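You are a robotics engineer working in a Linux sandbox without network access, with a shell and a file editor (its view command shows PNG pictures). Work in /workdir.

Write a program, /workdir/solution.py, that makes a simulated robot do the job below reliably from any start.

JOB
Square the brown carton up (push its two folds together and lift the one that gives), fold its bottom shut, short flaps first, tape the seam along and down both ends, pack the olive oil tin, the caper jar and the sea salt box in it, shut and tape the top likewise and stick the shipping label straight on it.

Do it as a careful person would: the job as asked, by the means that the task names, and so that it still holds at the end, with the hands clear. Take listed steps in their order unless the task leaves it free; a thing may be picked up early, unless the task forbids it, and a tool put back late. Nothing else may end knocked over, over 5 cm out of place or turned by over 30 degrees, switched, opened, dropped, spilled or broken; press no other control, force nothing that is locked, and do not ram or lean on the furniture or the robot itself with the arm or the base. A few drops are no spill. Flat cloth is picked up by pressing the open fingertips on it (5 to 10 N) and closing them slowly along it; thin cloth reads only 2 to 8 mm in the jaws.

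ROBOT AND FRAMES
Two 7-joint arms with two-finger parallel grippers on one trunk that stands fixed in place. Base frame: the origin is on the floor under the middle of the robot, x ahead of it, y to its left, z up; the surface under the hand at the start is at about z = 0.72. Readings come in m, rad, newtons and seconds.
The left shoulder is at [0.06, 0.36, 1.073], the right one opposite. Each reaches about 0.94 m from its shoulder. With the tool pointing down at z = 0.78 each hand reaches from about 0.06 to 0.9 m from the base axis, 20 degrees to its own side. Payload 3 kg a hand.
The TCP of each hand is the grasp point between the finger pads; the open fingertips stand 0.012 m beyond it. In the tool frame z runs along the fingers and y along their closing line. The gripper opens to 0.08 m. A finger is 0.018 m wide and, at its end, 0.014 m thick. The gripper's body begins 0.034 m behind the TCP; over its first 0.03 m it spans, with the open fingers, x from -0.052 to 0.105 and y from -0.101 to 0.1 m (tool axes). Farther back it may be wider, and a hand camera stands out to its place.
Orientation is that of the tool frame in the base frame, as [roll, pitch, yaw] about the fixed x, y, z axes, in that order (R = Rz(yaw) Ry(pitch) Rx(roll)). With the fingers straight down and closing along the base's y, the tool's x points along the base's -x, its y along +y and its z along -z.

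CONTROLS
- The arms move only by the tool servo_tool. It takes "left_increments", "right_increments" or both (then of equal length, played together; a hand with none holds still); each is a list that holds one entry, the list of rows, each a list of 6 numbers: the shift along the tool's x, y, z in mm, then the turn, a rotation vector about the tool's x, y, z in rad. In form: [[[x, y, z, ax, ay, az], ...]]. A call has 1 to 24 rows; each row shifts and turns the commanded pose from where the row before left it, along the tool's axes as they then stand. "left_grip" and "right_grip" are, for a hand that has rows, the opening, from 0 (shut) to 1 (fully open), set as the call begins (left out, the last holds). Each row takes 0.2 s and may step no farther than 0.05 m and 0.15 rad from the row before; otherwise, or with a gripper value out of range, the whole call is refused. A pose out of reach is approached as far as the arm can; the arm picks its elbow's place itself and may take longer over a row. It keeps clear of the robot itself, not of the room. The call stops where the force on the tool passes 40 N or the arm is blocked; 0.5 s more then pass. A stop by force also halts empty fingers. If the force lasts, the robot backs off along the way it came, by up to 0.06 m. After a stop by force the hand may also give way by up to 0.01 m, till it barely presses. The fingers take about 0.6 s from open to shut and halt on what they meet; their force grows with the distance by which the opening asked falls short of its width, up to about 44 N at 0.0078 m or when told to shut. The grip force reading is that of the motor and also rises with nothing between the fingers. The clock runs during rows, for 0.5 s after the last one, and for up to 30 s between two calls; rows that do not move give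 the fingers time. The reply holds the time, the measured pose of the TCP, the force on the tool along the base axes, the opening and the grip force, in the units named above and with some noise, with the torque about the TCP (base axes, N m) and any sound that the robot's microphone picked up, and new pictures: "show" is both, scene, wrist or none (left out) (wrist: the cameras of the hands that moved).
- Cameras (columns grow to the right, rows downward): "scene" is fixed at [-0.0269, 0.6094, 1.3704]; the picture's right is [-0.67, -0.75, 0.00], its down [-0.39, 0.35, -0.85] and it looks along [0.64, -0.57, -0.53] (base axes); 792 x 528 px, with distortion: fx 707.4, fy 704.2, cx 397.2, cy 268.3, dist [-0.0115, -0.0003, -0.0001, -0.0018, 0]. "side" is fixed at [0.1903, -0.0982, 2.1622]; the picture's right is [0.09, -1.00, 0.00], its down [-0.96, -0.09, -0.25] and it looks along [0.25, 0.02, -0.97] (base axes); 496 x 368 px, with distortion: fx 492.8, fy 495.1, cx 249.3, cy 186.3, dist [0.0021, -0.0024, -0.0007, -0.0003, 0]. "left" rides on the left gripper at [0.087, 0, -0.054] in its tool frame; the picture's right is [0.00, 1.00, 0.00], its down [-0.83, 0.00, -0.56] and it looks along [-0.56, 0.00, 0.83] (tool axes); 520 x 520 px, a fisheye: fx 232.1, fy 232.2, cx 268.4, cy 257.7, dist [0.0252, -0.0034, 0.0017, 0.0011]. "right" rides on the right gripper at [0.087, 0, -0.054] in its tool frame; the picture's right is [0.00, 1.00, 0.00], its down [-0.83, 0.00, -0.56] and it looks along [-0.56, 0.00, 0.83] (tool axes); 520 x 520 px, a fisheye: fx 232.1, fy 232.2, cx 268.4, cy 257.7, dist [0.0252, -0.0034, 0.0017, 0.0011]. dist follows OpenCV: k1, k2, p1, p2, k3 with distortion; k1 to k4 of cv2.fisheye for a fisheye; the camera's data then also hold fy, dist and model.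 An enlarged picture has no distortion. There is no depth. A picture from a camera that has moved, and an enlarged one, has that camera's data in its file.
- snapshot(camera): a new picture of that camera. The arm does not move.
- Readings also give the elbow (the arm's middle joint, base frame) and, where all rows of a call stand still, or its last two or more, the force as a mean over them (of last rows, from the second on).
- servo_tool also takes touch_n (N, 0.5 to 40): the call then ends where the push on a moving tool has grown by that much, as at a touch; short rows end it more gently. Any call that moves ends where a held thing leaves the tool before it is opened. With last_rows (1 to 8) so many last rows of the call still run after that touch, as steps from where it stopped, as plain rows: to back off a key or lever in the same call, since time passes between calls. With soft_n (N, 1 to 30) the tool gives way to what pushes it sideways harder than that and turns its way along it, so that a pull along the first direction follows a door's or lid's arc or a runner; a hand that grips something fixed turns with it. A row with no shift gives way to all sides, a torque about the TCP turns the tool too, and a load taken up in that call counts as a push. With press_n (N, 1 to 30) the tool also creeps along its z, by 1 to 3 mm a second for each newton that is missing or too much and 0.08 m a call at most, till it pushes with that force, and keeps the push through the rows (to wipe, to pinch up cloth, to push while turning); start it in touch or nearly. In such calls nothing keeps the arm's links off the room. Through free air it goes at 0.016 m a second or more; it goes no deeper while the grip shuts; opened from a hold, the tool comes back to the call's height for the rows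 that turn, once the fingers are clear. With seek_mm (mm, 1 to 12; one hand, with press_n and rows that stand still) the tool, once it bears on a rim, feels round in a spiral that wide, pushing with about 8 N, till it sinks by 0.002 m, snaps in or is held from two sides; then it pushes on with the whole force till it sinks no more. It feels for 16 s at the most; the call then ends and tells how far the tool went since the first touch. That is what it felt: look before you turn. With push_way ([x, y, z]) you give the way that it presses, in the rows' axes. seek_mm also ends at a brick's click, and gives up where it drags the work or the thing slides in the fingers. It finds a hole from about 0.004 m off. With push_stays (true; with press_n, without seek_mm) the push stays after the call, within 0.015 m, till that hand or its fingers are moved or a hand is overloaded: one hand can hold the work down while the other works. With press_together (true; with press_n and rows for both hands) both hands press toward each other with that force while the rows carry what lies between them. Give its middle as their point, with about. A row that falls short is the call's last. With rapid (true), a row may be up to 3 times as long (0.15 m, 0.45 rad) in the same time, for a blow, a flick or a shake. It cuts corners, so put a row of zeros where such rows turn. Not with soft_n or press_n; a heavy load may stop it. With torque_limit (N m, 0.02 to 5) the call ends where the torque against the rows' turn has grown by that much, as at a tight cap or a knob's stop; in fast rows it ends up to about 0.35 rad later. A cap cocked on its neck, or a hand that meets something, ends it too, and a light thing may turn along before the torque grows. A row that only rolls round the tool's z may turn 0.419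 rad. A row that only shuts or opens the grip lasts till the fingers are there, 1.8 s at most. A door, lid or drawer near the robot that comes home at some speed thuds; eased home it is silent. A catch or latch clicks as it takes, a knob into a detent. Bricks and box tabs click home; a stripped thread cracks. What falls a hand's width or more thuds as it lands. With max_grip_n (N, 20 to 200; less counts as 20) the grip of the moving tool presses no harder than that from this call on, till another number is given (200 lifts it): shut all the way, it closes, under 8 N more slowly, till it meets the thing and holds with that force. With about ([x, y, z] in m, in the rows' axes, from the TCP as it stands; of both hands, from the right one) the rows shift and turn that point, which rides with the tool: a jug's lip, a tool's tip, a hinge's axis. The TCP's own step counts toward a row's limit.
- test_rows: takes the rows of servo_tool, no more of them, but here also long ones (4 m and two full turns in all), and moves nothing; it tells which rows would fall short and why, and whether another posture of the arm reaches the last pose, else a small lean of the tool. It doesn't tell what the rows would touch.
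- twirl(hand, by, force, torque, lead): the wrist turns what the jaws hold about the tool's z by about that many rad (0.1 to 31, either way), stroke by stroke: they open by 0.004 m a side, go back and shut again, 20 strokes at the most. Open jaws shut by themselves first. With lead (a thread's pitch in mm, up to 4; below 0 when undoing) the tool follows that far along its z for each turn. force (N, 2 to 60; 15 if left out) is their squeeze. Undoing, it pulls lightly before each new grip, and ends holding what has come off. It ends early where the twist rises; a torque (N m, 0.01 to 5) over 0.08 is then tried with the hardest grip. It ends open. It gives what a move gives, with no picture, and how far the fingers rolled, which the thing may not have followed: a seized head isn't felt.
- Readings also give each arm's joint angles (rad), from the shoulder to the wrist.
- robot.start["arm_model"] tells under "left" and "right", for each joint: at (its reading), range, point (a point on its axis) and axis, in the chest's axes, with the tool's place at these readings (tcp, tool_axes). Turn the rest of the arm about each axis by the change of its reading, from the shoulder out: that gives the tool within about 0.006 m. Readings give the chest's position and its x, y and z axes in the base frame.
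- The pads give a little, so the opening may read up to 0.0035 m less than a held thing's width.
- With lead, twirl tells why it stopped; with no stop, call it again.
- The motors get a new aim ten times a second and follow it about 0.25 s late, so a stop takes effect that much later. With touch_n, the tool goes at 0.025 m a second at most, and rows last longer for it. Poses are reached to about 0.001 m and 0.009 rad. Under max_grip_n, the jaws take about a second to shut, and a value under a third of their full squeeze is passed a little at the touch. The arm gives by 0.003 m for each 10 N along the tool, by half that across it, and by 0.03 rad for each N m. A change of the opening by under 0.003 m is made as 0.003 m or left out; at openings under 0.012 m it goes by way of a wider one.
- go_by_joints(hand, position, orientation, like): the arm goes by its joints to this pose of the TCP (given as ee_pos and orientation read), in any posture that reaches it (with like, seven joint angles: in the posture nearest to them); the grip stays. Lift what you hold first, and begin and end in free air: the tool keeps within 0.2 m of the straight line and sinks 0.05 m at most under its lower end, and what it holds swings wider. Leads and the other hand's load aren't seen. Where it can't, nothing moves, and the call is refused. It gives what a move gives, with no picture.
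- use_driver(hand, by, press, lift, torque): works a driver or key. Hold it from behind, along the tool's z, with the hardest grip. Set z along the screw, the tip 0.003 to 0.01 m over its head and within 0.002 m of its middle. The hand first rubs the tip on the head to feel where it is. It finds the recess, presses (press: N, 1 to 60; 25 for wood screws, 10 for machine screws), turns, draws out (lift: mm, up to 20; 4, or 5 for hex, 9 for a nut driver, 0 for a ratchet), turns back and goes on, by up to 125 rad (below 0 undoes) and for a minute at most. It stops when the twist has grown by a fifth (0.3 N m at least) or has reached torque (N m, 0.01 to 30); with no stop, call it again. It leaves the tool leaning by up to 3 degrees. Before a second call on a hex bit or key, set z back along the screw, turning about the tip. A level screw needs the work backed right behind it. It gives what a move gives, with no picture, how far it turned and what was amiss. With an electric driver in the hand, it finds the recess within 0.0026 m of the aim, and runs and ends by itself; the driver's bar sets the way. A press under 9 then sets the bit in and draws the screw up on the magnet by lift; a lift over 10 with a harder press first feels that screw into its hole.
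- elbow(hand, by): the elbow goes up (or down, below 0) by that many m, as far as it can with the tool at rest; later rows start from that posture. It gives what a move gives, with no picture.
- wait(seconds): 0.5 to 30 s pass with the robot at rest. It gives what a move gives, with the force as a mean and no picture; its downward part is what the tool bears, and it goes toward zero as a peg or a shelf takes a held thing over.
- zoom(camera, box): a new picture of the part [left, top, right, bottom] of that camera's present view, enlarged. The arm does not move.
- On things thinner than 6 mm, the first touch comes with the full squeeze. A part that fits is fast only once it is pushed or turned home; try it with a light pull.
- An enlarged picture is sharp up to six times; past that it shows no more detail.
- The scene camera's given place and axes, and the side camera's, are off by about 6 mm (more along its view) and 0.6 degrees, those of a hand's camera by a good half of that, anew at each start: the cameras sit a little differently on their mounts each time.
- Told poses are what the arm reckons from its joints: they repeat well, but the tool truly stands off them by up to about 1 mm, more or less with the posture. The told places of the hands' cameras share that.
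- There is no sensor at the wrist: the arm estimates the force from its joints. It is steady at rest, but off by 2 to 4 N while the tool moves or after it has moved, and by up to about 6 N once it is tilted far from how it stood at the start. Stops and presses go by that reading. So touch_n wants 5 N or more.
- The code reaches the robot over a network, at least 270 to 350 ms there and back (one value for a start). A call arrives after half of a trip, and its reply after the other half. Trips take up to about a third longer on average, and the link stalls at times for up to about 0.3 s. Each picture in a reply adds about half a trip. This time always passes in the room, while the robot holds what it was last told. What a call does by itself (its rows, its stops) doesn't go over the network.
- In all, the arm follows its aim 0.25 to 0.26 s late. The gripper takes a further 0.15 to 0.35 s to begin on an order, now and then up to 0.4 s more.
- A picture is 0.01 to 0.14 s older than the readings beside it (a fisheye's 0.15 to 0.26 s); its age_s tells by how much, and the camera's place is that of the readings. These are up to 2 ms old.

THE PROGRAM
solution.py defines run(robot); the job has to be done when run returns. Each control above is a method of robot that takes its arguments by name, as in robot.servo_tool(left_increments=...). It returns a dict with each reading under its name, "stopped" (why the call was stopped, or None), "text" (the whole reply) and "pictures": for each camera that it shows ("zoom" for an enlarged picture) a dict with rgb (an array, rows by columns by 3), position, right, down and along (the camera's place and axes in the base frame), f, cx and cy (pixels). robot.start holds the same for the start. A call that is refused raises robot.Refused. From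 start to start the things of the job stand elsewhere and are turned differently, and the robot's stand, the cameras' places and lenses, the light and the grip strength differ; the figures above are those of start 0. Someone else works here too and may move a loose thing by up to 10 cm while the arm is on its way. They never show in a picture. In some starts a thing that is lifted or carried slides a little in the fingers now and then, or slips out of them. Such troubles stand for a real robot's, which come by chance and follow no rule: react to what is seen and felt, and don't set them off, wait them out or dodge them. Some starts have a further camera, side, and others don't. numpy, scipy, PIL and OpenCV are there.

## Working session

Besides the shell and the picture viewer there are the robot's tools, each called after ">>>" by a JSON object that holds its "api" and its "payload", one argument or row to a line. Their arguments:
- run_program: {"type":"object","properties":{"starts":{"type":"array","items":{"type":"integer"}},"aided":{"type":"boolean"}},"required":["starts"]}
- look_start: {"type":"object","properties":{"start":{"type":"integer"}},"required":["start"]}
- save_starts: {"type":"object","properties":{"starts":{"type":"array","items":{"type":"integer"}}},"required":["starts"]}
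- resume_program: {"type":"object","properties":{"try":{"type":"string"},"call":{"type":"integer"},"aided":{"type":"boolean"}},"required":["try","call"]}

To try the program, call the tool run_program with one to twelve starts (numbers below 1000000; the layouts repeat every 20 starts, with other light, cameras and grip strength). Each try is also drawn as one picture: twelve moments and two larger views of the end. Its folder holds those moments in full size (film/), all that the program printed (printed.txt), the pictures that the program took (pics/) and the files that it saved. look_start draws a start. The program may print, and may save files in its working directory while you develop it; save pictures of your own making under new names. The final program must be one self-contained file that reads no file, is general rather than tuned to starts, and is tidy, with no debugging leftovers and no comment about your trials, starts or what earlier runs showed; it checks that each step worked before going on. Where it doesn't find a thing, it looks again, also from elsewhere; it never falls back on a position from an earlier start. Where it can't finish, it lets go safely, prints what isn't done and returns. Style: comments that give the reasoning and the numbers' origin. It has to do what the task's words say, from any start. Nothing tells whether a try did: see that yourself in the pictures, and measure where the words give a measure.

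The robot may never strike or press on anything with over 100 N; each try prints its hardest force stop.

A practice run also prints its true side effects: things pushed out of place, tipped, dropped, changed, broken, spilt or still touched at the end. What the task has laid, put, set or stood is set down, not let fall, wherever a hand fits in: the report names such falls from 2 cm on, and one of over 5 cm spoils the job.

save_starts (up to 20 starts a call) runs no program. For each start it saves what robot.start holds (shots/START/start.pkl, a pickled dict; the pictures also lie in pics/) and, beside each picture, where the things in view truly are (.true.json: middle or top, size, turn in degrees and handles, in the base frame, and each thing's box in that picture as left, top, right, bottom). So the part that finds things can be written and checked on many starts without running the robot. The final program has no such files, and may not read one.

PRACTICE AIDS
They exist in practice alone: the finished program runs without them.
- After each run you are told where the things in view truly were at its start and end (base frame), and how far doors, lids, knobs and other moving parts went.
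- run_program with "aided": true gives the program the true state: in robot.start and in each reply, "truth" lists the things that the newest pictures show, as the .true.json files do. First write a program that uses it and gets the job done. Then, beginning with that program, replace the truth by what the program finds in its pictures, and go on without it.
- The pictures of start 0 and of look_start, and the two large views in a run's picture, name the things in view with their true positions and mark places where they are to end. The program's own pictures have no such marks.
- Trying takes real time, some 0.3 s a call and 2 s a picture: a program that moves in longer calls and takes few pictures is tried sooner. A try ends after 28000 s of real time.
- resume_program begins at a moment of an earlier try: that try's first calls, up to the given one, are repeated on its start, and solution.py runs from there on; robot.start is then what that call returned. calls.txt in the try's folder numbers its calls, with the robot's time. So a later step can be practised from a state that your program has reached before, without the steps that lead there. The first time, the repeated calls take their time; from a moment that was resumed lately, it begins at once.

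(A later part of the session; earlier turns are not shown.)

```bash
cd /workdir/dev/src; cat c_vision.py d_poses.py
```

```text
# ---------------------------------------------------------------- pictures

# Colours as hue, its tolerance, and least and greatest saturation in the plane
# (log red/green, log blue/green), with white at the origin. Light and shade
# leave these alone, and the table's blue tells each camera's colour cast.
TABLE_CHROMA = (-0.18, 0.13)
TINTS = {'table': (144, 28, 0.13, 0.38), 'card': (-59, 16, 0.29, 0.66), 'red': (-5, 16, 0.6, 9),
         TIN: (-108, 20, 0.3, 9), JAR: (39, 20, 0.4, 9), SALT: (140, 18, 0.45, 9)}


def ramp(value, middle, width):
    return np.clip(0.5 + (value - middle) / width, 0, 1)


class Eye:
    """What is learned about a hand camera: its colour cast and how it sits on its mount."""

    def __init__(self, rgb):
        seen = rgb[60:300, 100:420].reshape(-1, 3) + 3.0
        chroma = np.log(seen[:, ::2] / seen[:, 1:2])
        middle = vec(*TABLE_CHROMA)
        for radius in (0.2, 0.12, 0.08, 0.08):      # climb to the table's cluster
            near = np.linalg.norm(chroma - middle, axis=1) < radius
            if not near.any():
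                raise Trouble('the table is not in view')
            middle = np.median(chroma[near], axis=0)
        self.cast = (middle - TABLE_CHROMA).astype(np.float32)
        self.table_level = float(np.median(seen[near, 1]))
        self.mount = np.zeros(6)                    # shift and turn, in the camera's axes


class View:
    """A fisheye picture with its place in the room."""

    def __init__(self, picture, eye):
        self.picture, self.eye, self.tints = picture, eye, {}
        self.rgb = cv2.GaussianBlur(picture['rgb'].astype(np.float32), (0, 0), 0.6)
        smooth = cv2.GaussianBlur(self.rgb, (0, 0), 0.7) + 3
        a, b = np.moveaxis(np.log(smooth[..., ::2] / smooth[..., 1:2]) - eye.cast, -1, 0)
        self.hue, self.saturation = np.degrees(np.arctan2(b, a)), np.hypot(a, b)
        self.level = smooth[..., 1] / eye.table_level
        self.settle()

    def settle(self):
        told = np.array([self.picture[key] for key in ('right', 'down', 'along')]).T
        self.position = self.picture['position'] + told @ self.eye.mount[:3]
        self.axes = told @ Rotation.from_rotvec(self.eye.mount[3:]).as_matrix()

    def tint(self, name):
        """From 0 to 1 for each pixel: how well it has this colour, or one of these."""
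        if name not in self.tints:
            if isinstance(name, tuple):
                match = np.max([self.tint(one) for one in name], axis=0)
            elif name == 'white':
                match = ramp(-self.saturation, -0.13, 0.06) * ramp(self.level, 1.1, 0.2)
            else:
                hue, spread, least, most = TINTS[name]
                match = (ramp(-abs(wrap(self.hue - hue)), -spread, 8)
                         * ramp(self.saturation, least, 0.06) * ramp(-self.saturation, -most, 0.1))
            self.tints[name] = match.astype(np.float32)
        return self.tints[name]

    def project(self, points):
        """Pixels of these points, and whether each lies in the free part of the picture."""
        c = self.picture
        x, y, z = np.moveaxis((points - self.position) @ self.axes, -1, 0)
        across = np.hypot(x, y) + 1e-12
        angle = np.arctan2(across, z)
        scale = angle * np.polyval([*c['dist'][::-1], 1], angle ** 2) / across
        u, v = c['f'] * x * scale + c['cx'], c['fy'] * y * scale + c['cy']
        # The image circle ends at 62 degrees; the hand's own fingers begin 15 degrees under the middle.
        return np.stack([u, v], -1).astype(np.float32), (angle < 1.05) & (y * scale < 0.26)

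    def sample(self, image, points):
        """The image's values at an array of points, rows by columns by 3."""
        pixels, free = self.project(points)
        return cv2.remap(image, pixels[..., 0], pixels[..., 1], cv2.INTER_LINEAR), free


def first_hit(blocks, origin, rays):
    """How far each ray runs till it meets a block."""
    inverse = np.linalg.inv(blocks[:, 1:])
    start = np.einsum('bi,bij->bj', origin - blocks[:, 0], inverse)
    way = np.einsum('ri,bij->rbj', rays, inverse)
    way[abs(way) < 1e-9] = 1e-9
    a, b = -start / way, (1 - start) / way
    enter, leave = np.minimum(a, b).max(-1), np.maximum(a, b).min(-1)
    return np.where((enter < leave) & (enter > 0), enter, np.inf).min(1)


class Outline:
    """Points on those edges of a model that a view sees against something behind."""

    def __init__(self, blocks, view, spacing=0.006):
        eye = np.einsum('bi,bij->bj', view.position - blocks[:, 0], np.linalg.inv(blocks[:, 1:]))
        facing = np.stack([eye < 0, eye > 1], -1)
        index, local, way = [], [], []
        for b, k, s, t in itertools.product(range(len(blocks)), range(3), (0, 1), (0, 1)):
            i, j = (k + 1) % 3, (k + 2) % 3
            count = int(np.linalg.norm(blocks[b, k + 1]) / spacing)
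            if count and facing[b, i, s] != facing[b, j, t]:
                spots = np.zeros((count, 3))
                spots[:, i], spots[:, j], spots[:, k] = s, t, (np.arange(count) + 0.5) / count
                index += [b] * count
                local += [*spots]
                way += [blocks[b, k + 1]] * count
        self.index, self.local = np.array(index), np.array(local)
        points = self.points(blocks)
        sight = points - view.position
        distance = np.linalg.norm(sight, axis=1)
        out = unit(np.cross(way, sight))
        middles = blocks[:, 0] + blocks[:, 1:].sum(1) / 2
        out *= np.sign(((points - middles[self.index]) * out).sum(1))[:, None]
        pixel = distance / view.picture['f']
        behind = first_hit(blocks, view.position, unit(sight + out * pixel[:, None] * 1.5)) - distance
        keep = (behind > 0.006) & view.project(points)[1]
        self.index, self.local, self.out = self.index[keep], self.local[keep], out[keep]
        self.pixel, self.bare = pixel[keep], np.isinf(behind[keep])

    def points(self, blocks):
        own = blocks[self.index]
        return own[:, 0] + np.einsum('ni,nij->nj', self.local, own[:, 1:])

    def search(self, blocks, view, tint, reach):
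        """For each point, how many pixels farther out the picture has its edge, and how clearly."""
        steps = np.arange(-reach - 3, reach + 3.1, 0.5)
        line = self.points(blocks)[:, None] + (self.out * self.pixel[:, None])[:, None] * steps[:, None]
        colour, own = view.sample(view.rgb, line)[0], view.sample(view.tint(tint), line)[0]
        slope = np.linalg.norm(colour[:, 2:] - colour[:, :-2], axis=-1)
        before, at, after = slope[:, 4:-6], slope[:, 5:-5], slope[:, 6:-4]
        contrast = at / (colour[:, 6:-6].mean(-1) + 25)
        # The thing's colour has to lie inside the edge and, on the bare outline, not outside it.
        clear = np.clip(contrast / 0.12, 0, 1) ** 2 * own[:, 1:-11] * (1 - 0.8 * self.bare[:, None] * own[:, 11:-1])
        clear *= (at >= before) & (at > after)
        best = np.argmax(clear * np.sqrt(contrast) * np.exp(-(steps[6:-6] / reach) ** 2), axis=1)
        pick = np.arange(len(best)), best
        bend = np.minimum(before[pick] - 2 * at[pick] + after[pick], -1e-6)
        return steps[6:-6][best] + np.clip((before[pick] - after[pick]) / bend / 4, -0.25, 0.25), clear[pick]


def fit(model, guess, spread, views, tint, calibrate=False, reaches=(12, 8, 5, 3, 2, 2)):
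    """Pull the model's edges onto those in the pictures; returns its numbers and the share that agree.

    spread is how far each number may be from the guess. With calibrate, the
    mounts of the cameras are fitted too (told to be off by about 3 mm and 0.35 degrees).
    """
    eyes = list(dict.fromkeys(view.eye for view in views)) if calibrate else []
    count = len(guess)
    prior = np.concatenate([guess, np.zeros(6 * len(eyes))])
    scale = np.concatenate([spread, np.tile([0.003] * 3 + [0.005] * 3, len(eyes))])
    numbers = np.concatenate([guess, *(eye.mount for eye in eyes)]).astype(float)
    agree = 0.0
    for reach in reaches:
        blocks = model(numbers[:count])
        nudged = [model(numbers[:count] + step * 1e-3) for step in np.diag(spread)]
        slopes, misses, weights = [], [], []
        for view in views:
            outline = Outline(blocks, view)
            if not len(outline.index):
                continue
            miss, weight = outline.search(blocks, view, tint, reach)
            points, out = outline.points(blocks), outline.out / outline.pixel[:, None]
            slope = np.zeros((len(points), len(numbers)))
            slope[:, :count] = np.stack([((outline.points(b) - points) * out).sum(1) * 1e3 for b in nudged], 1)
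            if calibrate:
                k = count + 6 * eyes.index(view.eye)
                lever = np.cross(points - view.position, out)
                slope[:, k:k + 6] = -np.hstack([out @ view.axes, lever @ view.axes]) * scale[k:k + 6]
            slopes, misses, weights = slopes + [slope], misses + [miss], weights + [weight]
        if not slopes:
            return numbers[:count], 0.0
        slope, miss, weight = np.vstack(slopes), np.concatenate(misses), np.concatenate(weights)
        step = np.zeros(len(numbers))
        for tolerance in (reach, reach / 2, reach / 3, reach / 3):
            # Neighbouring points err together, so each counts for a quarter.
            robust = weight / (1 + ((miss - slope @ step) / tolerance) ** 2) ** 2 / 4
            step = np.linalg.solve(slope.T @ (slope * robust[:, None]) + np.eye(len(step)),
                                   slope.T @ (miss * robust) + (prior - numbers) / scale)
        numbers += step * scale
        agree = float(np.mean((abs(miss - slope @ step) < 1.3) & (weight > 0.2)))
        for k, eye in enumerate(eyes):
            eye.mount = numbers[count + 6 * k:count + 6 * k + 6].copy()
        for view in views:
            view.settle()
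    return numbers[:count], agree


# The room from above, in squares of 2 mm: all that the arms can reach on the table.
GRID = 0.002
PLAN_X, PLAN_Y = np.arange(0.1, 1.15, GRID), np.arange(-0.85, 0.55, GRID)


def from_above(view, tint, z):
    """Where on the level z the view shows that colour, rows along x and columns along y."""
    points = np.stack([*np.meshgrid(PLAN_X, PLAN_Y, indexing='ij'), np.full((len(PLAN_X), len(PLAN_Y)), z)], -1)
    match, free = view.sample(view.tint(tint), points)
    return ((match > 0.5) & free).astype(np.uint8)


def patches(view, tint, z, close=0.008, least=0.0004):
    """The patches of a colour on the level z, each as its outline's points."""
    size = int(close / GRID) | 1
    mask = cv2.morphologyEx(from_above(view, tint, z), cv2.MORPH_CLOSE, np.ones((size, size)))
    mask = cv2.morphologyEx(mask, cv2.MORPH_OPEN, np.ones((3, 3)))
    outlines = cv2.findContours(mask, cv2.RETR_EXTERNAL, cv2.CHAIN_APPROX_NONE)[0]
    return [np.column_stack([PLAN_X[o[:, 0, 1]], PLAN_Y[o[:, 0, 0]]]).astype(np.float32)
            for o in outlines if cv2.contourArea(o) * GRID ** 2 > least]


def rectangle(points):
    """x, y, the yaw of the longer side, length and width of the least rectangle round the points."""
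    (x, y), (a, b), yaw = cv2.minAreaRect(points * 1000)
    return x / 1000, y / 1000, wrap(yaw if a > b else yaw + 90, period=180), max(a, b) / 1000, min(a, b) / 1000


def best_fit(tries, views, tint, spread, least):
    """Of several (model, guess) pairs the fit that agrees best, as (numbers, model), or None."""
    results = [(*fit(model, guess, spread, views, tint), model) for model, guess in tries]
    numbers, agree, model = max(results, key=lambda result: result[1], default=(None, 0, None))
    return (numbers, model) if agree > least else None


def find_table(views):
    """The x of the table's front edge and the y of its left and right edges."""
    blue = np.max([from_above(view, 'table', TABLE) for view in views], axis=0)
    blue = cv2.morphologyEx(blue, cv2.MORPH_OPEN, np.ones((3, 3)))
    count, labels, stats, _ = cv2.connectedComponentsWithStats(blue)
    if count < 2:
        raise Trouble('the table is not in view')
    blue = labels == 1 + np.argmax(stats[1:, cv2.CC_STAT_AREA])
    columns = blue[:, blue.any(0)]
    front = float(np.percentile(PLAN_X[columns.argmax(0)], 25))
    rows = blue[(PLAN_X > front + 0.02) & (PLAN_X < front + 0.4)]
    rows = rows[rows.any(1)]
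    return (front, float(np.percentile(PLAN_Y[::-1][rows[:, ::-1].argmax(1)], 75)),
            float(np.percentile(PLAN_Y[rows.argmax(1)], 25)))


def find_flat_carton(views, on_table):
    tries = []
    for view in views:
        for patch in patches(view, 'card', TABLE + 0.008, least=0.03):
            x, y, yaw, length, width = rectangle(patch)
            if on_table(x, y):
                middle = Place(x, y, wrap(yaw + 90, period=180)).shifted(0, HALF_W)
                tries.append((lying_carton, vec(*middle.numbers, 2)))
    found = best_fit(tries, views, 'card', (0.02, 0.02, 5, 0.1), 0.6)
    return found and Place(*found[0][:3])


def find_gun(views, on_table):
    """The gun shows two red patches: the round hub and the long handle."""
    tries = []
    for view in views:
        shapes = [rectangle(patch) for patch in patches(view, 'red', GUN_Z + 0.02)]
        for hub, handle in itertools.permutations([s for s in shapes if on_table(*s[:2])], 2):
            way = vec(*hub[:2]) - handle[:2]
            if hub[4] > 0.06 and handle[3] > 0.09 and abs(np.linalg.norm(way) - np.linalg.norm(GUN_ROLL)) < 0.025:
                yaw = math.degrees(math.atan2(way[1], way[0]) - math.atan2(GUN_ROLL[1], GUN_ROLL[0]))
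                tries.append((gun_model, Place(*hub[:2], yaw).shifted(*-GUN_ROLL[:2]).numbers))
    found = best_fit(tries, views, 'red', (0.01, 0.01, 5), 0.5)
    return found and Place(*found[0], GUN_Z)


def find_label(views, where, z=LABEL_Z):
    tries = []
    for view in views:
        for patch in patches(view, 'white', z, close=0.012, least=0.004):
            x, y, yaw, length, width = rectangle(patch)
            if where(x, y) and abs(length - LABEL_L) < 0.02 and abs(width - LABEL_W) < 0.02:
                tries.append((label_model(z), vec(x, y, yaw)))
    found = best_fit(tries, views, 'white', (0.01, 0.01, 5), 0.5)
    return found and Place(*found[0], z)


def find_good(name, views, on_table):
    size = GOODS[name]
    tint = (SALT, 'white') if name == SALT else name
    tries = []
    for view in views:
        for patch in patches(view, name, TABLE + size[2] - 0.004, close=0.016, least=0.001):
            x, y, yaw, length, width = rectangle(patch)
            if on_table(x, y):
                # The salt box's blue leaves out a white band along one side.
                sides = (-0.008, 0.008) if name == SALT else (0,)
                tries += [(good_model(name, size), Place(x, y, yaw).shifted(0, side).numbers) for side in sides]
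    found = best_fit(tries, views, tint, (0.01, 0.01, 10), 0.35)
    place = found and Place(*found[0])
    if place and name == TIN:
        # Its x is to point to the brass spout.
        ends = np.array([[place.at(s * x, 0, 0.025) for x in (0.066, 0.068, 0.07)] for s in (1, -1)])
        colours = np.sum([view.sample(view.rgb, ends)[0] for view in views], axis=(0, 2)) + 1
        place = place.shifted(0, 0, 180 * np.argmax(colours[:, 0] / colours[:, 2]))
    return place


def refit_good(name, place, view):
    """The place from a close view, or None if the good is not there any more."""
    tint = (SALT, 'white') if name == SALT else name
    numbers, agree = fit(good_model(name, GOODS[name]), place.numbers, (0.005, 0.005, 4), [view], tint)
    return Place(*numbers) if agree > 0.35 else None


def find_leaflet(view, room):
    """The x of the foot of the leaflet that leans at the back of the table, and the y of its two ends."""
    white = from_above(view, 'white', TABLE)
    white[:, (PLAN_Y > room.left - 0.02) | (PLAN_Y < room.right - 0.02)] = 0
    white[PLAN_X < room.front + 0.2] = 0
    white = cv2.morphologyEx(white, cv2.MORPH_CLOSE, np.ones((3, 3)))
    # Only the leaflet is white over 0.16 m across; the label is narrower.
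    white = cv2.morphologyEx(white, cv2.MORPH_OPEN, np.ones((1, int(0.16 / GRID))))
    columns = white.any(0)
    if columns.sum() * GRID < 0.2:
        return None
    y, x = PLAN_Y[columns], PLAN_X[white[:, columns].argmax(0)]
    foot = x < np.percentile(x, 30) + 0.03
    # It is 0.42 m wide; the feeder may hide its left end.
    return float(np.percentile(x[foot], 5)), float(max(y[foot].max(), y[foot].min() + 0.42)), float(y[foot].min())


# ---------------------------------------------------------------- how the hands meet the carton
# A standing carton is given as a Place: the middle of its rim (the upper hinges
# of the long flaps), x along the seam. s is +1 or -1 for the wall at +y or -y
# (long flaps) or at +x or -x (short flaps). A flap's bend counts inward.

def touching(turn, point, normal, opening=0.0, toward=None):
    """The pose whose fingertips just meet the plane through point; with toward, only the finger on that side."""
    tips = np.array([(x, s * (opening / 2 + y), TIP) for s in (1, -1) for x in (-0.009, 0.009) for y in (0, 0.014)])
    if toward is not None:
        tips = tips[tips[:, 1] * (turn[:, 1] @ toward) > 0]
    tips = tips @ turn.T
    middle = tips.mean(0)
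    return point - middle + normal * (middle @ normal - (tips @ normal).min()), turn


def leaning(place, s, lean):
    """Fingers down, closing along the place's x, leaning out toward s * y, the camera on that side too."""
    return place.axes @ rot(X, -s * lean) @ frame(-Z, s * Y)


def long_flap(box, s, bend):
    """The hinge of a long flap, its outer normal and its direction."""
    turn = box.axes @ rot(X, s * bend)
    return box.at(0, s * HALF_W), turn @ (s * Y), turn @ Z


def short_flap(box, s, bend, aside):
    turn = box.axes @ rot(Y, -s * bend)
    return box.at(s * HALF_L, aside, -SHORT_DROP), turn @ (s * X), turn @ Z


def vantage(point, azimuth, out=0.12, up=0.236, lean=18):
    """A hand whose camera looks at the point from that side, over its own fingers."""
    place = Place(*point[:2], azimuth, point[2])
    return place.at(out, 0, up), place.axes @ rot(Y, lean) @ frame(-Z, X)


def sliding(flat, s, aside, swing, z=0.0):
    """An open hand on the flat carton; 2.5 mm into its surface, which is higher on the right, make 6 N."""
    point = flat.at(0, s * 0.115 - HALF_W + aside, TIP + (0.007 if s > 0 else 0.01) + z)
    return point, rot(Z, swing) @ leaning(flat, s, 0)


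# While the carton rises both hands drift to the right by this much, which keeps the left one off the goods.
SQUARE_DRIFT = 0.07


def at_fold(flat, s, lean, y, z):
    """The inner corners of the fingertips at a fold of the lying carton."""
    turn = leaning(flat, s, lean)
    return flat.at(0, y, z) - turn @ vec(-0.009, 0, TIP), turn


def squaring(flat, rise, slack=0.0):
    """Both hands' poses when the short walls have risen by this much.

    Past 62 degrees the left wall would meet the hand's body, so from there on
    the left hand lifts its fold and the carton rocks over its right bottom edge.
    The arms give 0.5 mm a newton: 11 mm of squeeze is the 20 N that let the
    fingers lift the fold at first.
    """
    rock = math.radians(max(0, rise - 62))
    wall = math.radians(rise) - rock
    squeeze = np.interp(rise, [8, 14, 25, 60, 90, 125], [0.011, 0.006, 0.003, 0.002, 0.001, 0]) - slack
    corner = -HALF_L - SQUARE_DRIFT * np.interp(rise, [10, 60], [0, 1])
    left = at_fold(flat, 1, np.interp(rise, [35, 62], [0, 14]),
                   corner + 2 * HALF_L * math.cos(rock) + 0.003 * math.sin(math.radians(rise)) - squeeze,
                   (2 * HALF_L - 0.003) * math.sin(rock) + 0.003)
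    right = at_fold(flat, -1, np.interp(rise, [20, 60], [8, 0]),
                    corner - 2 * HALF_W * math.cos(wall) - 0.004 * math.sin(math.radians(min(rise, 90))) + squeeze,
                    (2 * HALF_W - 0.005) * math.sin(wall) + 0.004)
    return left, right


def level_pinch(place, point, swing):
    """The left hand level, its jaws one above the other and its camera on the left, at a level flap."""
    return point, place.axes @ rot(Z, swing) @ frame(X, Y)


def upright_pinch(box, s):
    return box.at(0, s * (HALF_W + BOARD / 2), FLAP - 0.018), box.axes @ down(180)


def short_push(box, s, bend, away=0.0):
    """The inner finger of an open hand on the outside of a short flap.

    It stands 10 mm toward the corner that is too wide, so that the flap, as it
    comes down between the long walls, wedges the carton square.
    """
    hinge, normal, way = short_flap(box, s, bend, s * 0.01)
    reach = np.interp(bend, [90, 120, 150], [0.055, 0.05, 0.044])
    turn = box.axes @ rot(Y, s * 25) @ frame(-Z, -s * Y)
    return touching(turn, hinge + normal * (BOARD + away) + way * reach, normal, OPEN, -s * box.x)


def short_press(box, s, bend, lift=0.0):
    """The shut fingers' end on the top edge of a short flap; near its shut position on its face."""
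    hinge, normal, way = short_flap(box, s, bend, 0.02)
    lean = np.interp(bend, [0, 25, 60, 90], [20, 30, 25, 15])
    turn = box.axes @ rot(Y, s * lean) @ frame(-Z, Y)
    if bend + lean < 85:
        position = hinge + normal * BOARD + way * (FLAP - SHORT_DROP) - turn[:, 2] * TIP
    else:
        position = touching(turn, hinge + normal * BOARD + way * np.interp(bend, [60, 80], [0.06, 0.052]), normal)[0]
    return position + Z * (lift - np.interp(bend, [15, 40, 70], [0.003, 0.002, 0.001])), turn


def long_press(box, s, bend, lift=0.0):
    """The fingers' ends on the top edge of a long flap.

    A push from the side would slide the light carton; pressed from above, it
    stays, and the ends of the fingers hold the edge by friction.
    """
    hinge, normal, way = long_flap(box, s, bend)
    lean = np.interp(bend, [0, 25, 45, 80], [20, 35, 35, 55])
    turn = leaning(box, s, lean)
    position = hinge + normal * BOARD + way * FLAP - turn[:, 2] * TIP
    if bend + lean >= 90:
        position = position - way * np.interp(bend, [55, 80], [0.009, 0.016]) - turn[:, 0] * 0.009
    return position + Z * (lift - np.interp(bend, [15, 40, 70, 90], [0.004, 0.002, 0.001, 0.002])), turn


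def hold_short(box, z, x=0.0, tilt=0.0):
    """The open left hand with a finger on each short flap, close to the left long flap."""
    return touching(box.axes @ rot(X, -8) @ rot(Y, tilt) @ frame(-Z, Y), box.at(x, 0.028, z), Z, OPEN)


def hold_long(box, z):
    """The open left hand with a finger on each long flap, leaning away from the right arm's way."""
    return touching(box.axes @ rot(Z, -48) @ rot(Y, -42) @ frame(-Z, X), box.at(-0.04, 0, BOARD + z), Z, OPEN)


def hold_side(box, z):
    """The open left hand on the left rim, clear of the tape."""
    return touching(leaning(box, 1, 35), box.at(0, 0.055, BOARD + z), Z, OPEN)


def at_wall(box, s, gap, lean, opening, x=0.0, z=-0.025):
    return touching(leaning(box, s, lean), box.at(x, s * (HALF_W + BOARD + gap), z), s * box.y, opening)


def nudging(box, s, gap):
    return at_wall(box, s, gap, 30 if box.origin[2] > RIM_UPRIGHT + 0.01 else 15, OPEN)


def clamping(box, s, gap):
    """Nearly level, so that the fingers' ends bear on the wall: their sides are too smooth to hold it."""
    return at_wall(box, s, gap, 82, 0.05, x=-0.055, z=-0.02)


def splaying(box, s, bend, away=0.0):
    """The fingers on the inside of a long flap that is bent outward (below 0)."""
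    hinge, normal, way = long_flap(box, s, bend)
    point = hinge + way * np.interp(bend, [-150, -90], [0.045, 0.055]) - normal * away
    return touching(leaning(box, s, np.interp(bend, [-90, -20], [3, 20])), point, -normal, 0.06)


def unsplaying(box, s, bend, away=0.0):
    """The side of the fingers at the edge of a splayed long flap; once it is up, their tips on its outside."""
    hinge, normal, way = long_flap(box, s, bend)
    turn = leaning(box, s, 25)
    if bend < -25:
        return hinge + way * FLAP + normal * BOARD + turn[:, 0] * (0.009 + away), turn
    return touching(turn, hinge + way * 0.058 + normal * (BOARD + away), normal, 0.06)


def quarter_turn(start, end):
    """Middles and turns of a carton that is lifted, tipped away from the robot by 90 degrees and lowered.

    start and end are Places at its middle. Midway that is 0.22 m up: its corners
    hang 0.135 m under it and have to pass over the label feeder.
    """
    way = [(start.origin + Z * 0.02, np.eye(3))]
    for share in np.linspace(0, 1, 16):
        middle = start.origin + (end.origin - start.origin) * share
        middle[2] = TABLE + 0.22
        way.append((middle, rot(Z, start.yaw + (end.yaw - start.yaw) * share) @ rot(Y, 90 * share) @ start.axes.T))
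    return way + [(end.origin + Z * 0.012, way[-1][1])]


def carried(pose, about, way):
    return [(middle + turn @ (pose[0] - about), turn @ pose[1]) for middle, turn in way]


# The gun is taken from above where its handle ends at the roll, near its centre of weight.
GUN_GRIP = vec(0.04, 0, 0.002)
GUN_GRASP = GUN_GRIP, down(0)


def gun_at(box, x, z, lean):
    """The gun's frame with its roller's axis at x along the seam and z over the shut flaps.

    At lean 0 its nose points straight down; a greater lean tips the handle toward the robot.
    """
    axes = box.axes @ rot(Y, -lean) @ np.column_stack([-Z, X, -Y])
    return box.at(x, 0, BOARD + z) - axes @ GUN_ROLLER, axes


def holding(thing, grasp):
    """The hand's pose that puts a thing, gripped so, at this pose."""
    return thing[0] + thing[1] @ grasp[0], thing[1] @ grasp[1]


def top_grip(place, z, lean):
    """The fingertips at the height z over a place, closing across its x, the camera toward +x."""
    turn = place.axes @ rot(Y, lean) @ frame(-Z, X)
    return place.level(z).origin - turn[:, 2] * TIP, turn


def label_pinch(place, x, y, z, pitch=35):
    """The left hand's fingertips at a point of the place, pointing along its x and pitched down."""
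    turn = place.axes @ rot(Y, pitch) @ frame(X, Y)
    return place.at(x, y, z) - turn[:, 2] * TIP, turn


def label_way(label):
    """The hand's way to the label's near end, and back with the label.

    Pinched 20 mm in at a pitch of 35 degrees, its end bends up by 12 mm.
    """
    def at(x, z):
        return label_pinch(label, x - LABEL_L / 2 + 0.02, 0, z + 0.012)
    return ([at(-0.04, 0.03), at(-0.04, -0.006), at(-0.004, -0.006), at(0, 0)],
            [at(-0.01, 0.004), at(-0.03, 0.015), at(-0.06, 0.04), at(-0.08, 0.13)])
```

```bash
cd /workdir/dev/src; cat e_room.py z_debug.py
```

```text
# ---------------------------------------------------------------- room to work

def dots(blocks, spacing=0.015):
    """Points all over the surfaces of these blocks."""
    points = []
    for corner, *edges in blocks:
        ticks = [np.linspace(0, 1, int(np.linalg.norm(edge) / spacing) + 2) for edge in edges]
        grid = np.stack(np.meshgrid(*ticks), -1).reshape(-1, 3)
        points.append(corner + grid[(grid % 1 == 0).any(1)] @ edges)
    return np.vstack(points)


# In tool axes, from the robot's description and its pictures: the body, the
# plug opposite the camera, the camera, and the wrist behind them.
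HAND = dots(np.vstack([cuboid((0, 0, -0.044), (0.05, 0.202, 0.02)), cuboid((0, 0, -0.08), (0.064, 0.202, 0.045)),
                       cuboid((-0.04, 0, -0.075), (0.024, 0.04, 0.05)), cuboid((0.0875, 0, -0.054), (0.035, 0.036, 0.036))]))
WRIST = dots(cuboid((0, 0, -0.19), (0.1, 0.1, 0.17)), 0.03)
FINGER = dots(np.vstack([cuboid((0, 0.007, 0), (0.018, 0.014, 0.024)), cuboid((0, 0.013, -0.025), (0.021, 0.026, 0.018))]))
GUN_BODY = np.vstack([cuboid((0, 0, 0), (0.13, 0.022, 0.032)), disc(GUN_ROLL, 0.055, 0.058),
                      cuboid((0.2, -0.015, 0), (0.09, 0.04, 0.058), rot(Z, -30))])


def hand_dots(poses, opening=OPEN):
    finger = FINGER + Y * opening / 2
    local = np.vstack([HAND, WRIST, finger, finger * (1, -1, 1)])
    return np.vstack([position + local @ turn.T for position, turn in poses])


def thinned(*clouds):
    """One point for each cube of 8 mm, and only those lower than the leaflet's top, the highest thing there."""
    points = np.vstack(clouds)
    points = points[points[:, 2] < TABLE + 0.28]
    return points[np.unique(np.round(points / 0.008), axis=0, return_index=True)[1]]


def prism(place, x, y, top, corners=4):
    """An upright solid as the rows (normal, offset) of its faces; x and y are half its sides."""
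    faces = [(*Z, top)]
    for k in range(corners):
        normal = rot(Z, place.yaw + 360 * k / corners) @ X
        faces.append((*normal, normal @ place.origin + (y if k % 2 else x)))
    return np.array(faces)


def good_solid(name, place):
    length, width, height = GOODS[name]
    if name == TIN:                             # its spout stands out by 12 mm at +x
        return prism(place.shifted(0.006, 0), length / 2 + 0.006, width / 2, TABLE + height)
    return prism(place, length / 2, width / 2, TABLE + height, 8 if name == JAR else 4)


def gap(points, solid):
    return float((points @ solid[:, :3].T - solid[:, 3]).max(1).min()) if len(points) else 1.0


# What to do, the goods that are in its way, and the points that it passes through.
Plan = collections.namedtuple('Plan', 'choice blocking points')


class Room:
    """Where the things on the table stand, and how near a set of points comes to them."""

    def __init__(self, front, left, right):
        self.front, self.left, self.right = front, left, right
        self.goods, self.gun, self.label, self.leaflet = {}, None, None, None

    def on_table(self, x, y, margin=0.0):
        return self.front + margin < x < self.front + 0.7 - margin and self.right + margin < y < self.left - margin

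    def solids(self):
        slope = vec(-0.8, 0, 0.6)               # the leaflet leans back by 37 degrees
        foot, left, right = self.leaflet
        return {
            'leaflet': np.array([(*slope, slope @ vec(foot, 0, TABLE)), (*Y, left), (*-Y, -right), (*Z, TABLE + 0.265)]),
            # The feeder, with the label that juts out of it.
            'feeder': prism(self.label.shifted(0.0275, 0), 0.0595, 0.06, LABEL_Z),
            'label': np.vstack([prism(self.label, LABEL_L / 2, LABEL_W / 2, LABEL_Z), (*-Z, 0.003 - LABEL_Z)]),
            'roll': prism(self.gun.shifted(*GUN_ROLL[:2]), 0.055, 0.055, TABLE + 0.058, 8),
            'handle': prism(self.gun, 0.065, 0.012, TABLE + 0.046),
            'nose': prism(self.gun.shifted(0.2, -0.015, -30), 0.045, 0.02, TABLE + 0.058),
            # On the next table low lids lie from 0.055 m beyond the edge on, and tall pots from 0.125 m.
            'lids': np.array([(*-Y, -self.left - 0.055), (*Z, TABLE + 0.026)]),
            'pots': np.array([(*-Y, -self.left - 0.125), (*Z, TABLE + 0.1)]),
            **{name: good_solid(name, place) for name, place in self.goods.items()}}

    @staticmethod
    def gaps(points, solids):
        low = points[points[:, 2] < TABLE + 0.13]
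        return {name: gap(points if name == 'leaflet' else low, solid) for name, solid in solids.items()}

    def choose(self, options, skip=(), extra=None, price=2.5):
        """The best of (cost, choice, points) options, where points is a function; returns a Plan.

        Coming within 20 mm of a thing costs more the nearer it is, and 4 mm is
        too near. Goods may be in the way at a price, since they can be set aside.
        """
        solids = {name: solid for name, solid in {**self.solids(), **(extra or {})}.items() if name not in skip}
        least, best = 50.0, Plan(None, [], None)
        for cost, choice, points in sorted(options, key=lambda option: option[0]):
            if cost >= least:
                break
            points, blocking = points(), []
            for name, room in self.gaps(points, solids).items():
                nearness = (max(0.02 - room, 0) / 0.008) ** 2 + 100 * (room < 0.004)
                if name in GOODS and nearness > price:
                    nearness, blocking = price, blocking + [name]
                cost += nearness
            if cost < least:
                least, best = cost, Plan(choice, blocking, points)
        return best


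def around(place, reach, step=0.01):
    ticks = np.arange(-reach, reach + 1e-6, step)
    return [(place.origin[0] + x, place.origin[1] + y) for x in ticks for y in ticks]


def between(a, b, count):
    return [Place(*(a.numbers + (b.numbers - a.numbers) * k), a.origin[2]) for k in np.linspace(0, 1, count)]


def sweep(cloud, *places):
    return lambda: np.vstack([place.level(0).spread(cloud) for place in places])


def carton_dots(rim, lower, skew=0, long=0):
    return dots(standing_carton(rim, lower)(vec(0, 0, 0, skew, 0, long, 0, long)), 0.02)


def taping_way(box):
    """The gun's frames where it reaches farthest out."""
    r = ROLLER_R
    return [gun_at(box, *spot) for spot in ((END + r + 0.012, -0.03, -25), (END + 0.03, 0.02, -25), (END, r, -25),
                                            (-END - r, -0.052, 54), (-END - 0.03, -0.052, 40))]


class Clouds:
    """All that the carton, the hands and the gun pass through in each step, about a place at the origin."""

    def __init__(self):
        here = Place(0, 0, 0)
        upended, upright = here.level(RIM_UPENDED), here.level(RIM_UPRIGHT)
        self.flat = thinned(dots(lying_carton(vec(0, 0, 0, 2)), 0.02))
        self.squaring = thinned(
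            self.flat, dots(lying_carton(vec(0, -SQUARE_DRIFT, 0, 60)), 0.02),
            hand_dots([pose for rise, slack in ((2, 0.021), (14, 0), (25, 0), (35, 0), (48, 0), (62, 0.02))
                       for pose in squaring(here, rise, slack)], 0.05),
            hand_dots([level_pinch(here, vec(x, -SQUARE_DRIFT - 0.07, TABLE + 0.125), 0) for x in (-0.1, -0.15)], 0.04))
        self.upended = thinned(carton_dots(RIM_UPENDED, 0))
        self.skewed = thinned(self.upended, carton_dots(RIM_UPENDED, 0, skew=32),
                              hand_dots([short_push(upended, s, bend) for s in (1, -1) for bend in (0, 150)]))
        gun = dots(GUN_BODY, 0.02)
        taping = [np.vstack([origin + gun @ axes.T for origin, axes in taping_way(box)]
                            + [hand_dots([hold_side(box, -0.008), long_press(box, 1, 90), long_press(box, -1, 90)])])
                  for box in (upended, upright)]
        self.bottom = thinned(self.upended, taping[0])
        self.top = thinned(taping[1], *(carton_dots(RIM_UPRIGHT, 90, long=bend) for bend in (-90, -115, -140)),
                           hand_dots([splaying(upright, s, -140) for s in (1, -1)], 0.06))
        clamps = [clamping(upended, s, room) for s in (1, -1) for room in (0, 0.03)]
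        middle = upended.level(RIM_UPENDED - HEIGHT / 2)
        self.clamping = thinned(self.upended, hand_dots(clamps, 0.05))
        self.on_end = thinned(dots(carton_on_end(np.zeros(7)), 0.02), hand_dots(
            [carried(pose, middle.origin, quarter_turn(middle, here.level(TABLE + END)))[-1] for pose in clamps], 0.05))
        self.nudging = thinned(dots(cuboid((0, 0, TABLE + 0.053), (2 * END, 0.148, 0.106)), 0.02),
                               hand_dots([nudging(upright, s, room) for s in (1, -1) for room in (0, 0.02)]))


def taping_places(room):
    """(cost, place) where the right arm can roll the gun over the carton and down both ends.

    By the arm's model that takes 0.42 to 0.5 m from its shoulder: nearer, the
    gun's handle meets the arm, farther, the arm is stretched. The seam has to
    point somewhat left of the line from the shoulder, the more so the nearer.
    """
    for distance, bearing in itertools.product(np.arange(0.42, 0.501, 0.01), np.arange(4, 42, 1.5)):
        x, y, _ = SHOULDER[RIGHT] + rot(Z, bearing) @ X * distance
        overhang = room.front + 0.1 - x         # the roller presses 0.085 m before the middle
        if overhang < 0.01:
            cost = ((distance - 0.455) / 0.025) ** 2 + ((bearing - 21) / 14) ** 2 + (max(overhang + 0.02, 0) / 0.02) ** 2
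            yield cost, Place(x, y, 25 + 0.7 * bearing - 130 * (distance - 0.44))


def plan_squaring(room, clouds, flat):
    """Where to slide the flat carton so that both hands fit at its folds."""
    def passing(place):
        # At the start it may lie nearer to a thing than is otherwise allowed.
        return np.vstack([sweep(clouds.squaring, place)(), sweep(clouds.flat * (0.97, 0.97, 1), *between(flat, place, 4)[1:])()])

    options = []
    for (x, y), turn in itertools.product(around(flat, 0.15, 0.015), (0, -12, 12, -24, 24, -36, 36)):
        place = Place(x, y, flat.yaw + turn)
        under = [place.at(-HEIGHT / 2, side) for side in (HALF_L, -HALF_L - 2 * HALF_W)]
        if all(room.on_table(*point[:2]) for point in under) and x > 0.39 and abs(place.yaw) < 36:
            way = place.apart(flat) + abs(turn) * 0.004
            cost = (way > 0.001) * 0.6 + way / 0.08 + (max(0.44 - x, 0) / 0.04) ** 2 + (place.yaw / 30) ** 2
            options.append((cost, place, lambda place=place: passing(place)))
    return room.choose(options)


def plan_sliding(room, flat, goal):
    """Where on the flat carton, and turned how, the two hands clear the things beside it."""
    def passing(aside, swings):
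        return hand_dots([sliding(place, s, aside, swing) for place in between(flat, goal, 4) for s, swing in zip((1, -1), swings)])
    swings = (0, 45, -45, 90, -90)
    return room.choose([(abs(aside) * 20 + (abs(left) + abs(right)) / 200, (aside, left, right),
                         lambda aside=aside, left=left, right=right: passing(aside, (left, right)))
                        for aside in (0, 0.025, -0.025) for left in swings for right in swings])


def plan_bottom(room, clouds):
    """Where to tape the bottom; from there the carton is also turned on the spot to yaw 0."""
    def turning(place):
        return np.vstack([sweep(clouds.bottom, place)(),
                          sweep(clouds.upended, *between(place, Place(*place.origin[:2], 0), 4)[1:])()])
    return room.choose([(cost, place, lambda place=place: turning(place)) for cost, place in taping_places(room)])


def plan_short_flaps(room, clouds, station):
    """Near the station, with the seam across the robot so that each hand has one end."""
    def shifting(place):
        return np.vstack([sweep(clouds.skewed, place)(), sweep(clouds.upended, *between(place, station, 5)[1:-1])()])
    places = [Place(x, y, yaw) for x, y in around(station, 0.08, 0.02) for yaw in (70, 80, 90) if x > room.front + 0.1]
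    return room.choose([((place.apart(station) / 0.06) ** 2 + abs(place.yaw - 80) / 30, place,
                         lambda place=place: shifting(place)) for place in places])


def plan_clamping(room, clouds, station):
    """The smooth fingers can turn the carton and push it across its seam, but not along it."""
    places = [Place(*station.origin[:2], yaw).shifted(0, aside)
              for yaw in (0, -10, 10) for aside in np.arange(-0.1, 0.121, 0.01)]
    return room.choose([(place.apart(station) / 0.08 + abs(place.yaw) / 15, place, sweep(clouds.clamping, place))
                        for place in places])


def plan_on_end(room, clouds, near):
    places = [Place(x, y, yaw) for x, y in around(near, 0.12, 0.015) for yaw in (-10, 0) if x > max(room.front + 0.06, 0.42)]
    return room.choose([((place.apart(near) / 0.1) ** 2 + (max(0.5 - place.origin[0], 0) / 0.08) ** 2 + abs(place.yaw + 10) / 40,
                         place, sweep(clouds.on_end, place)) for place in places])


def plan_top(room, clouds):
    return room.choose([(cost, place, sweep(clouds.top, place)) for cost, place in taping_places(room)])


def plan_labelling(room, clouds, box):
    """Where to push the shut carton so that the hand gets past it to the label."""
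    fetching = hand_dots(sum(label_way(room.label), []), 0.04)
    options = []
    for yaw, aside in itertools.product(box.yaw + vec(0, -15, 15, -30, -45), np.arange(-0.2, 0.201, 0.01)):
        place = Place(*box.origin[:2], yaw, RIM_UPRIGHT).shifted(0, aside)
        room_left = gap(fetching, prism(place, END, HALF_W + BOARD, RIM_UPRIGHT + BOARD))
        if room_left > 0.012 and room.on_table(*place.origin[:2], 0.08):
            way = abs(aside) + abs(yaw - box.yaw) * 0.003
            if way < 0.001:
                return Plan(box, [], None)
            turned = Place(*box.origin[:2], yaw)
            options.append((way / 0.08 + max(0.03 - room_left, 0) / 0.01, place,
                            sweep(clouds.nudging, *between(box, turned, 3), *between(turned, place, 4)[1:])))
    return room.choose(options)


# How each good is taken and laid in. The hand's body is wider than the carton, so
# the fingertips stop 0.06 m over its floor. The tin is therefore held at one end,
# picked with a lean and laid in without, so that its far end touches down first.
# The jar stands at the near end, where the hand has to lean away from the short
# flap, and the salt box lies on the tin.
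Packing = collections.namedtuple('Packing', 'behind depth pick_lean put_lean x z force')
PACKING = {TIN: Packing(0.048, 0.015, -14, 0, -0.008, TABLE + 0.062, 30),
           JAR: Packing(0, 0.015, 16, 16, -0.072, TABLE + 0.069, 25),
           SALT: Packing(0.012, 0.02, 0, 0, -0.002, TABLE + 0.069, 20)}


def good_grip(name, place, turn, lean, packing):
    """The hand at a good, its camera turned so far from the good's x; at the middle unless it is for packing."""
    behind = PACKING[name].behind if packing else 0
    return top_grip(place.shifted(0, 0, turn).shifted(-behind, 0), TABLE + GOODS[name][2] - PACKING[name].depth, lean)


def reaching(pose):
    """The cost and the points of the left hand's coming down to this pose."""
    if not (within_reach(LEFT, pose) and within_reach(LEFT, raised(pose, 0.1))):
        return None
    return abs(yaw_of(LEFT, pose[1]) + 110) / 150, lambda: hand_dots([pose, raised(pose, 0.03), raised(pose, 0.06)], 0.074)


def plan_pick(room, name, carton, packing):
    """The (turn, lean) with which to take a good; carton is the solid to keep off."""
    options = []
    for turn in range(0, 360, 15 if name == JAR else 180):
        for lean in [PACKING[name].pick_lean] if packing else (0, 15, -15, 28, -28):
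            way = reaching(good_grip(name, room.goods[name], turn, lean, packing))
            if way:
                options.append((way[0] + abs(lean) / 30, (turn, lean), way[1]))
    return room.choose(options, skip=(name,), extra={'carton': carton}, price=6 if packing else math.inf)


def plan_parking(room, name, grip, carton, needed, wanted):
    """Where to set a good down: off the needed points, if possible off the wanted ones, and where it can be packed from."""
    start = room.goods[name]
    body = dots(cuboid((0, 0, TABLE + 0.03), (*vec(*GOODS[name][:2]) + 0.03, 0.06)))
    needed, wanted = (points[points[:, 2] < TABLE + 0.1] for points in (needed, wanted))
    options = []
    for x, y, turn in itertools.product(np.arange(room.front + 0.04, 0.76, 0.02), np.arange(-0.2, room.left - 0.03, 0.02),
                                        range(-90, 91, 30)):
        place = Place(x, y, start.yaw + turn)
        solid = good_solid(name, place)
        put = reaching(good_grip(name, place, *grip, False))
        if (put and all(room.on_table(*place.at(end * GOODS[name][0] / 2, 0)[:2], 0.015) for end in (1, -1))
                and reaching(good_grip(name, place, grip[0], PACKING[name].pick_lean, True)) and gap(needed, solid) > 0.025):
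            cost = place.apart(start) / 0.25 + put[0] + min(max(0.025 - gap(wanted, solid), 0) / 0.01, 4)
            options.append((cost, place, lambda place=place, put=put: np.vstack([put[1](), sweep(body, place)()])))
    return room.choose(options, skip=(name,), extra={'carton': carton}, price=math.inf)

# ================================================================ DEV ONLY
import json, pickle, base64, traceback, time, zlib
np.set_printoptions(precision=1, suppress=True, linewidth=200)
class D: log=None; n=0; truth={}; first={}; pics=0; last=[]; t0=0
def print(*a):
    if D.log is None: D.log=open('log.txt','w')
    D.log.write(' '.join(str(x) for x in a)+'\n'); D.log.flush()
def fm(v,k=0): return '('+','.join(f'{x:.{k}f}' for x in v)+')'
def fp(p): return 'None' if p is None else ('(%.0f,%.0f,%.1f)'%(p.origin[0]*1000,p.origin[1]*1000,p.yaw) if isinstance(p,Place) else str(p))
def enc(o):
    if isinstance(o,(Place,Eye,Room)): return {'__c':type(o).__name__,**{k:enc(v) for k,v in vars(o).items()}}
    if isinstance(o,dict): return {k:enc(v) for k,v in o.items()}
    if type(o) in (list,tuple): return type(o)(enc(v) for v in o)
    if isinstance(o,np.ndarray) and o.size>3000: return o.astype(np.float16)
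    return o
def dec(o):
    if isinstance(o,dict) and '__c' in o:
        x=object.__new__(globals()[o['__c']]); vars(x).update({k:dec(v) for k,v in o.items() if k!='__c'}); return x
    if isinstance(o,dict): return {k:dec(v) for k,v in o.items()}
    if type(o) in (list,tuple): return type(o)(dec(v) for v in o)
    if isinstance(o,np.ndarray) and o.dtype==np.float16: return o.astype(float)
    return o
_call=Arms.call
def call(self,control,**kw):
    D.n+=1
    try: r=_call(self,control,**kw)
    except Trouble as t: D.n-=1; print('  REFUSED',str(t)[:200]); raise
    for t in r.get('truth',[]) or []: D.truth[t['name']]=t
    ex=[l for l in r['text'].split('\n') if l and not l.startswith(('clock','left_','right_','chest','camera','picture')) and 'joints allow' not in l and 'every row' not in l]
    if control in('snapshot','zoom'): ex=[l for l in ex if l.startswith('heard')]
    ex=[l for l in ex if set(l[6:].replace(',',' ').split())!={'rip'}]
    if ex: print(f'  #{D.n}',control[:5],' | '.join(ex)[:260])
    if 'left_ee_pos' in r:
        with open('q.txt','a') as f:
            f.write(f"{D.n} {r['clock']:.0f} {control[:5]} "+' '.join(f"{h[0].upper()}{fm(np.array(r[h+'_ee_pos'])*1000)} F{fm(r[h+'_contact_force'])} o{r[h+'_opening']*1000:.1f} q{fm(r[h+'_joint angles'],1)}" for h in HANDS)+'\n')
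        for h in HANDS:
            if np.linalg.norm(r[h+'_contact_force'])>26: print(f'  #{D.n} FORCE',h,fm(r[h+'_contact_force']))
    return r
Arms.call=call
_view=Job.view
def view(self,hand):
    old=D.truth; D.truth={}
    v=_view(self,hand); name=f'v{D.n:03d}{hand[0]}'; v.name=name; v.truth=D.truth; D.truth={**old,**D.truth}
    cv2.imwrite(name+'.png',v.picture['rgb'][...,::-1])
    json.dump({**{k:np.asarray(x).tolist() for k,x in v.picture.items() if k!='rgb'},'hand':hand,'mount':v.eye.mount.tolist(),'cast':v.eye.cast.tolist(),'level':v.eye.table_level,'truth':v.truth},open(name+'.json','w'))
    for n,t in v.truth.items():
        if n in (*GOODS,'red tape gun','brown carton') and 'centre' in t:
            if n in D.first and math.dist(D.first[n],t['centre'])>0.006 and n!='brown carton': print(f'  #{D.n} moved {n} {fm(np.array(D.first[n])*1000)}->{fm(np.array(t["centre"])*1000)} yaw{t["yaw"]} tilt{t["tilt"]}')
            D.first[n]=t['centre']
    return v
Job.view=view
def carton_error(blocks,yaw,T,lying):
    walls=blocks[::3]; mid=walls[:,0]+walls[:,1:].sum(1)/2; es=[]
    for n in ('brown carton','brown carton back wall','brown carton left wall','brown carton right wall'):
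        if n in T:
            d=mid-T[n]['centre']; es.append(d[np.argmin(np.linalg.norm(d,axis=1))])
    s='e'+fm(np.mean(es,0)*1000,1)+'max%.1f'%(np.linalg.norm(es,axis=1).max()*1000) if es else ''
    if 'brown carton' in T: s+=' dyaw%.1f'%wrap(yaw-T['brown carton']['yaw'],period=90)
    return s+' '+' '.join(''.join(w[0] if w!='back' else 'k' for w in k.split()[2:])+f"={T[k]['now']:.0f}" for k in sorted(T) if 'now' in T[k] and 'carton' in k and abs(T[k]['now'])>2.5 and 'back wall' not in k and 'right wall' not in k)
_locate=Job.locate
def locate(self,posture,guess,views):
    numbers,agree=_locate(self,posture,guess,views); T={k:t for v in views for k,t in v.truth.items()}
    with open('fits.txt','a') as f: f.write(json.dumps([[k for k,p in POSTURES.items() if p is posture][0],list(guess),[v.name for v in views],list(numbers),agree])+'\n')
    print(f'  #{D.n} see {fp(Place(*numbers[:3]))} d{fm((numbers-guess)[:2]*1000)} {fm(numbers[3:])} a{agree:.2f}',carton_error(posture.model(numbers),numbers[2],T,False))
    return numbers,agree
Job.locate=locate
def thing_error(p,n):
    t=D.truth.get(n)
    if not p or not t or 'centre' not in t: return ''
    off={'red tape gun':('handles',7,0),'shipping label':('centre',0,90)}.get(n,('centre',0,0)); c=t[off[0]]; c=c[0] if off[0]=='handles' else c
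    e=Place(c[0],c[1],t['yaw']+off[2]).local(p.origin)*1000
    return 'e(%.1f,%.1f,%.1f)'%(e[0]-off[1]+5.5*(n==TIN),e[1],0 if n==JAR else wrap(p.yaw-t['yaw']-off[2],period=360 if n in(TIN,'red tape gun') else 180))
def logged(name,thing=None):
    f=globals()[name]
    def g(*a,**k):
        t=time.process_time(); r=f(*a,**k); t=time.process_time()-t
        if isinstance(r,Plan): print(f'  {name} {fp(r.choice)} {r.blocking or ""} {t:.1f}s')
        else: n=thing or a[0]; print(f'  {name} {n[-3:]} {fp(r)}',thing_error(r,n))
        return r
    g.__name__=name; globals()[name]=g
for _n in [n for n in globals() if n.startswith('plan_')]+['find_good','refit_good']: logged(_n)
logged('find_gun','red tape gun'); logged('find_label','shipping label')
def run(robot):
    job=Job(robot); first=0
    if 'RESUME' in globals():
        S=pickle.loads(zlib.decompress(base64.b64decode(RESUME))); first=S['k']; D.n+=S['n']; vars(job).update(dec(S['job'])); job.arms.aim=S['aim']
    try:
        for k,(name,step) in enumerate(job.steps()):
            if k<first: continue
            if k>=globals().get('LAST',99): break
            pickle.dump(dict(k=k,n=D.n,aim=job.arms.aim,job=enc({a:v for a,v in vars(job).items() if a not in('arms','clouds')})),open(f'state{k}.pkl','wb'))
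            print(f"[{k}] {name} #{D.n} t{job.arms.reading['clock']:.0f}")
            job.do(name,step) if hasattr(job,'do') else step()
            if k==0:
                print('  cal',carton_error(job.carton_blocks(),job.box.yaw,D.truth,True),[fm(e.mount*1000,1) for e in job.eyes.values()],fp(job.box))
        print('DONE',f"t{job.arms.reading['clock']:.0f}")
    except Exception as e:
        print('FAILED',f'#{D.n}',repr(e)[:300]); print(''.join(f'{f.name}:{f.lineno} ' for f in traceback.extract_tb(e.__traceback__)))
        for c in ('scene',*HANDS): cv2.imwrite(f'z_{c}.png',robot.snapshot(camera=c)['pictures'][c]['rgb'][...,::-1])
```

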